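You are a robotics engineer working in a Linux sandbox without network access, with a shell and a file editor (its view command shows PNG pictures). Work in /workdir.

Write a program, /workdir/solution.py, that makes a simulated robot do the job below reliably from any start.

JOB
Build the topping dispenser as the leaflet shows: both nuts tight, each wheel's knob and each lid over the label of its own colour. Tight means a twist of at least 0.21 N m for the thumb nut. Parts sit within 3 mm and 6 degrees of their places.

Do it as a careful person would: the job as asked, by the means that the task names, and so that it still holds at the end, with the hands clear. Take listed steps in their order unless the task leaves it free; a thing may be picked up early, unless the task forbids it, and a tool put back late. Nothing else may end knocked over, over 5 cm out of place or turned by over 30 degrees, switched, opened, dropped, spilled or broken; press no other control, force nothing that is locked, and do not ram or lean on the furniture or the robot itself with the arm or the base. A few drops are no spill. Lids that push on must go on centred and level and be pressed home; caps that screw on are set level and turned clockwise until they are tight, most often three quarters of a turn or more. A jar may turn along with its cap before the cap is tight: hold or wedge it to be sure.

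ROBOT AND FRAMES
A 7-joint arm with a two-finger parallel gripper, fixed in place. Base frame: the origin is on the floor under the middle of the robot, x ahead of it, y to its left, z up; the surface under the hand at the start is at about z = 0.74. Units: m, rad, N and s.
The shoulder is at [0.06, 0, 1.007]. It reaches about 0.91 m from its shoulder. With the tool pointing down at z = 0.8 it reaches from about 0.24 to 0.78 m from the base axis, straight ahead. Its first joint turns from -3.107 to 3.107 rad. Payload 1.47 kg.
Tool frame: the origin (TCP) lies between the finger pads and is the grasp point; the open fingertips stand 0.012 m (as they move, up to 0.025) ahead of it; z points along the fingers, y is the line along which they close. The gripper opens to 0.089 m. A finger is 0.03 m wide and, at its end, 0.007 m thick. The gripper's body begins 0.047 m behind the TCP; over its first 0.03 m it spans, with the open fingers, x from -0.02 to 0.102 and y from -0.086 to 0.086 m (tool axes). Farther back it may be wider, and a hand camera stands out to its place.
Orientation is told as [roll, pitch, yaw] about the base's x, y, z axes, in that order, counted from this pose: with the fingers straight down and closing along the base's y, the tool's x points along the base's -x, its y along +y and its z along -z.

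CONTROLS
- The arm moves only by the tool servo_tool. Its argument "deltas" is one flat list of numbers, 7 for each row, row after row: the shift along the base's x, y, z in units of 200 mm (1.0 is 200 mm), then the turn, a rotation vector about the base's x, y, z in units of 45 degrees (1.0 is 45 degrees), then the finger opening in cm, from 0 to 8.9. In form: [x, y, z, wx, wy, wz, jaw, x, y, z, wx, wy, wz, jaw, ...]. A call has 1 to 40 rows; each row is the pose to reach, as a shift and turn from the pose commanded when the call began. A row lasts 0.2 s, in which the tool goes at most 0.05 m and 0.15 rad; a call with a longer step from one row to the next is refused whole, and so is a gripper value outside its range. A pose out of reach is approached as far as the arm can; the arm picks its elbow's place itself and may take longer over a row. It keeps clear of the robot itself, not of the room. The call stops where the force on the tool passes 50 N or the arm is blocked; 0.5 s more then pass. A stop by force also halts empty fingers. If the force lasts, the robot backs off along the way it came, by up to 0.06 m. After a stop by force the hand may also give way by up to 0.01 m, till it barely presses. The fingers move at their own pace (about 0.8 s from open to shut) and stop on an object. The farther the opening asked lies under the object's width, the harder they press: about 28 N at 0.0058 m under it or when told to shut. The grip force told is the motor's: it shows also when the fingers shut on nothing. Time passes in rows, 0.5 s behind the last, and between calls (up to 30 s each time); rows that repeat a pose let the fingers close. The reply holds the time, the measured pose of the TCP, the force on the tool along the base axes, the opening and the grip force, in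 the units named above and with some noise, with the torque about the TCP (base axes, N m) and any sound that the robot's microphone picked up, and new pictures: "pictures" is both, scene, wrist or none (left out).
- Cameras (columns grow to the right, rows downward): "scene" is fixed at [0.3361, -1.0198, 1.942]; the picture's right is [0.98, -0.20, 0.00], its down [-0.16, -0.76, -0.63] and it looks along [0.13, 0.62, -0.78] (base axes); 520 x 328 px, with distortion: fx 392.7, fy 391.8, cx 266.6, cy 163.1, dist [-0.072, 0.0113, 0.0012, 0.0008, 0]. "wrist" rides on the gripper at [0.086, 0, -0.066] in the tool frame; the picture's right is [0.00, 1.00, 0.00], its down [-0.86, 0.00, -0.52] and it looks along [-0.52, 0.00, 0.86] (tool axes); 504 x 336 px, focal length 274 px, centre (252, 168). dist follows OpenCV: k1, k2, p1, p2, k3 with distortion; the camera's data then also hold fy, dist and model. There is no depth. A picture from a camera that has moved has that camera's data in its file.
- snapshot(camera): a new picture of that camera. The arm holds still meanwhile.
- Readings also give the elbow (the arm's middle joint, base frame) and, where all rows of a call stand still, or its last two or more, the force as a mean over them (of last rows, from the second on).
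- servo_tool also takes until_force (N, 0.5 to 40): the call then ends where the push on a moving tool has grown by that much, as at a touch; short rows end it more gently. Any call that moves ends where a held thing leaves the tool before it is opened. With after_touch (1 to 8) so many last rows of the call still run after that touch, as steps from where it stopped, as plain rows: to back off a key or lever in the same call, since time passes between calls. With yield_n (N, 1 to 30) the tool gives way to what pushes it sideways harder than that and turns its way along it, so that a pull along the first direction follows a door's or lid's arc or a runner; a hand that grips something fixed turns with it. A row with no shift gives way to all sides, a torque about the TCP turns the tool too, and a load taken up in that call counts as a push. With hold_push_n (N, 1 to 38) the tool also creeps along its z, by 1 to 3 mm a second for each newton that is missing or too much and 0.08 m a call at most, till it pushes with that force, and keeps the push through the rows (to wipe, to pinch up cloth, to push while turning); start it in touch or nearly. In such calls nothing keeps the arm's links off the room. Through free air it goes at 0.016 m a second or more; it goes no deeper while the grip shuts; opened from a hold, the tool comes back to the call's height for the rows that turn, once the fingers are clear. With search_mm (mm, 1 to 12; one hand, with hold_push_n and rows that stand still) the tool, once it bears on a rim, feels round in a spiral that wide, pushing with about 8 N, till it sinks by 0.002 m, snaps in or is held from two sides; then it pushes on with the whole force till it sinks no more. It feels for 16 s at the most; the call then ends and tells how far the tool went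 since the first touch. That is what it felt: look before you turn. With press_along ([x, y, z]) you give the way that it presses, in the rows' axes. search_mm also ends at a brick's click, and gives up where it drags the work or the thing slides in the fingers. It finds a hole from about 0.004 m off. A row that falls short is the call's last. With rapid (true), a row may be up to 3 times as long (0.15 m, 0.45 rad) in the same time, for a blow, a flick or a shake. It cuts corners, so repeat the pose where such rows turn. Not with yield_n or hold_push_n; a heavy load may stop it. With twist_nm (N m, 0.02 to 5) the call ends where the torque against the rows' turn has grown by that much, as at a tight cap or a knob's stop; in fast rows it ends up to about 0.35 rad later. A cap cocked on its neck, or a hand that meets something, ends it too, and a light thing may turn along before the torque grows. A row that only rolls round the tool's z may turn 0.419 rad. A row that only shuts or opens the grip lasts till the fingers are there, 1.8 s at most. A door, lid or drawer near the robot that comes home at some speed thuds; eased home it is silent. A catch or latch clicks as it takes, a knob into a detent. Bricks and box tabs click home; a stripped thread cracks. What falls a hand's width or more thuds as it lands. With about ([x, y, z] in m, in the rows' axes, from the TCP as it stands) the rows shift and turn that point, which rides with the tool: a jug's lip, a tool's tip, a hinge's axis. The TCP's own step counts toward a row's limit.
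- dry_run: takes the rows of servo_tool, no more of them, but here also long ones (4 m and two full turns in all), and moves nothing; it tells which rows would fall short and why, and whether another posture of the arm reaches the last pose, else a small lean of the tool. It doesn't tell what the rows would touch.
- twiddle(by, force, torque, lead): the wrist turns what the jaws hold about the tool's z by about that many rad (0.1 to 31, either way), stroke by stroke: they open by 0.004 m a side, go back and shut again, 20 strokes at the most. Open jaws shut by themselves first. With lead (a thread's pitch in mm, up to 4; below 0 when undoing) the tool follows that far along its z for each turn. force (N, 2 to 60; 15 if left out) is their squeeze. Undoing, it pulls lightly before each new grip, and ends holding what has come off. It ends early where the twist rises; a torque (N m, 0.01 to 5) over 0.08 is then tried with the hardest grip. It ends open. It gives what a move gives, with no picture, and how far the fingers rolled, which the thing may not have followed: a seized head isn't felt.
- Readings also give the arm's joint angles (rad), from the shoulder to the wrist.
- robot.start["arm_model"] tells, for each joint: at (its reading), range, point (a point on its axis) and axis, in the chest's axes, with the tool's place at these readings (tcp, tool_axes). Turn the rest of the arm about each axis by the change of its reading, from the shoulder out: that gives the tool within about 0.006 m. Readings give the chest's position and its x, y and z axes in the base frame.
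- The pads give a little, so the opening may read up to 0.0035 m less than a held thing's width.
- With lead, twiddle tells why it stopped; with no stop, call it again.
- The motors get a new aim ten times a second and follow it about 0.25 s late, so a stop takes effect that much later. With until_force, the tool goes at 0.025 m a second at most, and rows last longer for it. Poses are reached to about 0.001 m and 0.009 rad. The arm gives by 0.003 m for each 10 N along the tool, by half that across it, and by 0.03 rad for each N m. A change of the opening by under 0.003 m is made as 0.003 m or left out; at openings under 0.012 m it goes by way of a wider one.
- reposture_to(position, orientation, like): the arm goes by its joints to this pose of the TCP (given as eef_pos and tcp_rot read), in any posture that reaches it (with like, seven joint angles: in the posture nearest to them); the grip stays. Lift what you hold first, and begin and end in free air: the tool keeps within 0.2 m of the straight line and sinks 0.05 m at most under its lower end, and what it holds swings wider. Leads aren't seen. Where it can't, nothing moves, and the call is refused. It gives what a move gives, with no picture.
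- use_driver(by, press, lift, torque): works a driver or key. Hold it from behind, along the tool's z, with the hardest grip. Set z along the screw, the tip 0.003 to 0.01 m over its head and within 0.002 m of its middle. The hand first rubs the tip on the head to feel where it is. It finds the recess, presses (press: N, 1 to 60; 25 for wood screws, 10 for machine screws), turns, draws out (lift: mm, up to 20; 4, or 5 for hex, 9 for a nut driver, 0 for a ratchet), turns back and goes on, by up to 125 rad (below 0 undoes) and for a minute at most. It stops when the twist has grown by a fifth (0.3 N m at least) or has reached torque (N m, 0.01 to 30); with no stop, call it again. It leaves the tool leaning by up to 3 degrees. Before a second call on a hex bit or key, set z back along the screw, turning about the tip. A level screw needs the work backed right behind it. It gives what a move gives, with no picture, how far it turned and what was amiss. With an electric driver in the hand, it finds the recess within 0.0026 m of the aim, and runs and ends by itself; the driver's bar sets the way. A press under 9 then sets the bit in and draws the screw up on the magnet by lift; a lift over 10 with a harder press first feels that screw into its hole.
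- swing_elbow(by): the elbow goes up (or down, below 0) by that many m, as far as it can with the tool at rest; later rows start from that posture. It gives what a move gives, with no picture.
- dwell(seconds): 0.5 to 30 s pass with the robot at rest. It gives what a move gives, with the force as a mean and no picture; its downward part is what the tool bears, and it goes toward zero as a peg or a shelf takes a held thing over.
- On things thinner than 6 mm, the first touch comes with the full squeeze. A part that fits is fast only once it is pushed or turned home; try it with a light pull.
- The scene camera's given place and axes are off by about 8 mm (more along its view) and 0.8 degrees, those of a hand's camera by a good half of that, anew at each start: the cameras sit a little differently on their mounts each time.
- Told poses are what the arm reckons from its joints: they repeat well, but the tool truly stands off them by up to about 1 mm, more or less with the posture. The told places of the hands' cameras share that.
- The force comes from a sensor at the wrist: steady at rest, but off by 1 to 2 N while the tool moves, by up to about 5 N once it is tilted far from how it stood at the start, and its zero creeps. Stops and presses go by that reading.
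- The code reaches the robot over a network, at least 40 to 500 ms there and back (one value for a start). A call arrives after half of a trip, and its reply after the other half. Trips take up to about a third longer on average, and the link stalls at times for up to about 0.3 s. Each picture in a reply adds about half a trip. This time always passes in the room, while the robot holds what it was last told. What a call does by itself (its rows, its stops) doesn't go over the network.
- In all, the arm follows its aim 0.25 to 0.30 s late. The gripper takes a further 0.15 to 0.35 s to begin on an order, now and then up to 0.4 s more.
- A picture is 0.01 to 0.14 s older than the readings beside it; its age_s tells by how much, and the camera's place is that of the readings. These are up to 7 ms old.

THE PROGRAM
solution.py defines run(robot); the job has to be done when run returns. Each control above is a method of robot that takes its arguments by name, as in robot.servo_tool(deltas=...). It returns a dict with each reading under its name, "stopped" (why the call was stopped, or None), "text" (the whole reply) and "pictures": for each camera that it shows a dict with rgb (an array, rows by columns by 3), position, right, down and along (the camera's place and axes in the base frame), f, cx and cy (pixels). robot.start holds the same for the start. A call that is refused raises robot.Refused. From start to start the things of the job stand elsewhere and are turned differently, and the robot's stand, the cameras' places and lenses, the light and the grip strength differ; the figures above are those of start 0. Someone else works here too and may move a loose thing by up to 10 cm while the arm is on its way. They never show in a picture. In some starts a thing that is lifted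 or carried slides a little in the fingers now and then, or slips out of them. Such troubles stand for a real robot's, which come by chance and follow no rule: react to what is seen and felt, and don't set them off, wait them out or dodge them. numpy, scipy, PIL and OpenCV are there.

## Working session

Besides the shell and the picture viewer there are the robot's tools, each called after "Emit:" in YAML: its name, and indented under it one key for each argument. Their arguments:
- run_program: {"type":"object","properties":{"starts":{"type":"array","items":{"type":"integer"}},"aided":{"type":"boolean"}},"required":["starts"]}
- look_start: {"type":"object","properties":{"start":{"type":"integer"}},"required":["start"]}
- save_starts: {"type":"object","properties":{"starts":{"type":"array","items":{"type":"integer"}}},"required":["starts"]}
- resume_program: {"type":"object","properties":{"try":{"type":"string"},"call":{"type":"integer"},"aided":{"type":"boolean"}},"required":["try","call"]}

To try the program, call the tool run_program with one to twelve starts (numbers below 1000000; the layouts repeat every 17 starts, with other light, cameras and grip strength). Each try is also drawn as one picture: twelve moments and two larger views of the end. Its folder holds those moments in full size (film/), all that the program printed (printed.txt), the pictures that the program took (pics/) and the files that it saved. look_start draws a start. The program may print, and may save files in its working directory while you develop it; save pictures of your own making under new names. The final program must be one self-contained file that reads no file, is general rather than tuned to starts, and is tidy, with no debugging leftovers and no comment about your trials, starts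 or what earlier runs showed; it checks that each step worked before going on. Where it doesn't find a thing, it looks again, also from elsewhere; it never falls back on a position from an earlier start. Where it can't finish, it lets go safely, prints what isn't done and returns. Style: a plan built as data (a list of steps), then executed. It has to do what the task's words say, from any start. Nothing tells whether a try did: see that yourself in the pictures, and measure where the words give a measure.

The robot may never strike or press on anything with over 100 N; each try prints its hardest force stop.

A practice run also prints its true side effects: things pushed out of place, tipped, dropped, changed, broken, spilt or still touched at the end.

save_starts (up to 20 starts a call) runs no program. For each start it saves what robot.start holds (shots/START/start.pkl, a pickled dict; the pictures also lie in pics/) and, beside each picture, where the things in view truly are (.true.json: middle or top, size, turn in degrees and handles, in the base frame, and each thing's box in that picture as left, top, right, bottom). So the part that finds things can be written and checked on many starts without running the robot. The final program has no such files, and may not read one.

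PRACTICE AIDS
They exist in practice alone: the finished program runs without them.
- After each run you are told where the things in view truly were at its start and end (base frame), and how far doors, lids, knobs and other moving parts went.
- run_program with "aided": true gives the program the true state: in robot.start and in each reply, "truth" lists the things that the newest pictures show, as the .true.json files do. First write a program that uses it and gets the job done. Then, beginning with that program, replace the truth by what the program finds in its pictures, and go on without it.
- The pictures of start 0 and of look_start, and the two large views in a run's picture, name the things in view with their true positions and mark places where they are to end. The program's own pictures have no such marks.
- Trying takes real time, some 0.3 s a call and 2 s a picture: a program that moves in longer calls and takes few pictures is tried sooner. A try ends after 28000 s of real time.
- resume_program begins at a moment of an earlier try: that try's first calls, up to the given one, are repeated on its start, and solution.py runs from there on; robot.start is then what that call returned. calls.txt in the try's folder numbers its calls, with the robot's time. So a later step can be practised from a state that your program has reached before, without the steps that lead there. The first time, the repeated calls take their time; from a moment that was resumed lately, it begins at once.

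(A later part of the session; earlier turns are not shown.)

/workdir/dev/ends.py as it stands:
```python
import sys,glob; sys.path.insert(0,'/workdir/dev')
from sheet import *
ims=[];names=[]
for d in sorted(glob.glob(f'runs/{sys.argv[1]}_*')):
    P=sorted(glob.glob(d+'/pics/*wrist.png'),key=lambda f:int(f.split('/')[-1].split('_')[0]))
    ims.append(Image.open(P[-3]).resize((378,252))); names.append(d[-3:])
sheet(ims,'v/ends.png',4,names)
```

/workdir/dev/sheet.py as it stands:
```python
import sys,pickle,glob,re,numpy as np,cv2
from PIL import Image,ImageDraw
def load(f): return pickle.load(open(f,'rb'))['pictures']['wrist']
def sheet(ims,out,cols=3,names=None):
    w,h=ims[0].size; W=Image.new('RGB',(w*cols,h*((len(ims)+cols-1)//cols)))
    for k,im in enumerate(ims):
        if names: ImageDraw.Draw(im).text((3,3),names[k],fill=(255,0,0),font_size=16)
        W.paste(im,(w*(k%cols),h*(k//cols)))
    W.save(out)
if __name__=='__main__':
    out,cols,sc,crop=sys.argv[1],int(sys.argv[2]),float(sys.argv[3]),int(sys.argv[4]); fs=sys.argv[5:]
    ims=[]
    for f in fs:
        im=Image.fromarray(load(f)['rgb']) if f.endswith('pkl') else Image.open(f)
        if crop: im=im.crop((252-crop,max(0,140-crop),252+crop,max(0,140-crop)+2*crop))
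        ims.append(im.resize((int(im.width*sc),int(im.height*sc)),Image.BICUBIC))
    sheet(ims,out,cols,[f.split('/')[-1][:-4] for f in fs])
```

```bash
cd /workdir && cmp solution.py runs/038_start1106/solution.py && echo same; wc -l solution.py; python -m py_compile solution.py && echo compiles; grep -nE "open\(|pickle|np\.load|imread|imwrite|truth|\.save\(" solution.py; grep -niE "start [0-9]|trial|earlier run|debug|TODO" solution.py; python dev/ends.py 038; ls runs | tail -14
```

```text
same
2260 solution.py
compiles
1738:        trials = self.arm.drawn_in(np.vstack([frame(rise * UP) @ poses for rise in rises]))
1739:        tight = self.gaps(trials, things, load).reshape(len(rises), -1) < margin
037_start1018
037_start1019
038_start1106
038_start1107
038_start1109
038_start1110
038_start1112
038_start1114
038_start1115
038_start1116
038_start1117
038_start1118
038_start1119
038_start1121
```

View /workdir/v/ends.png

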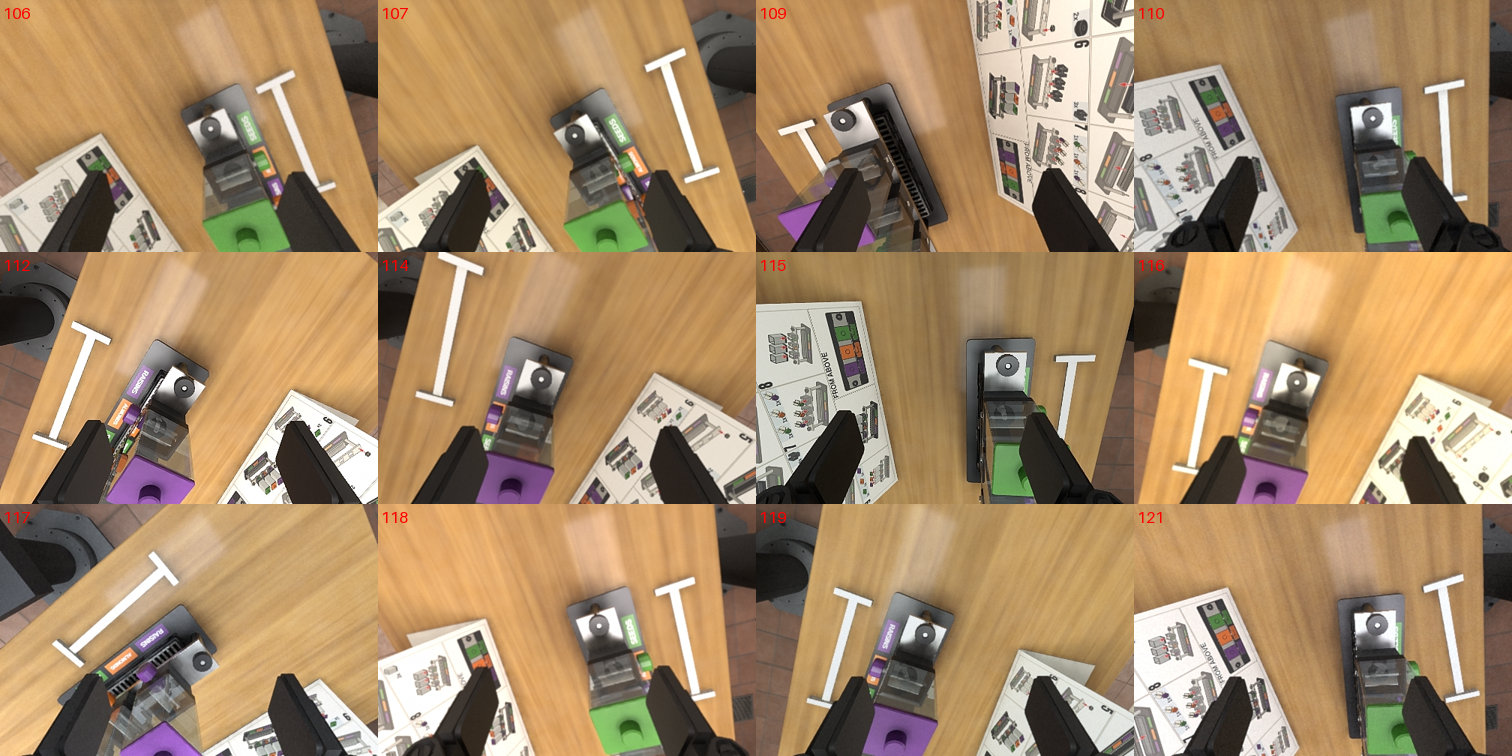

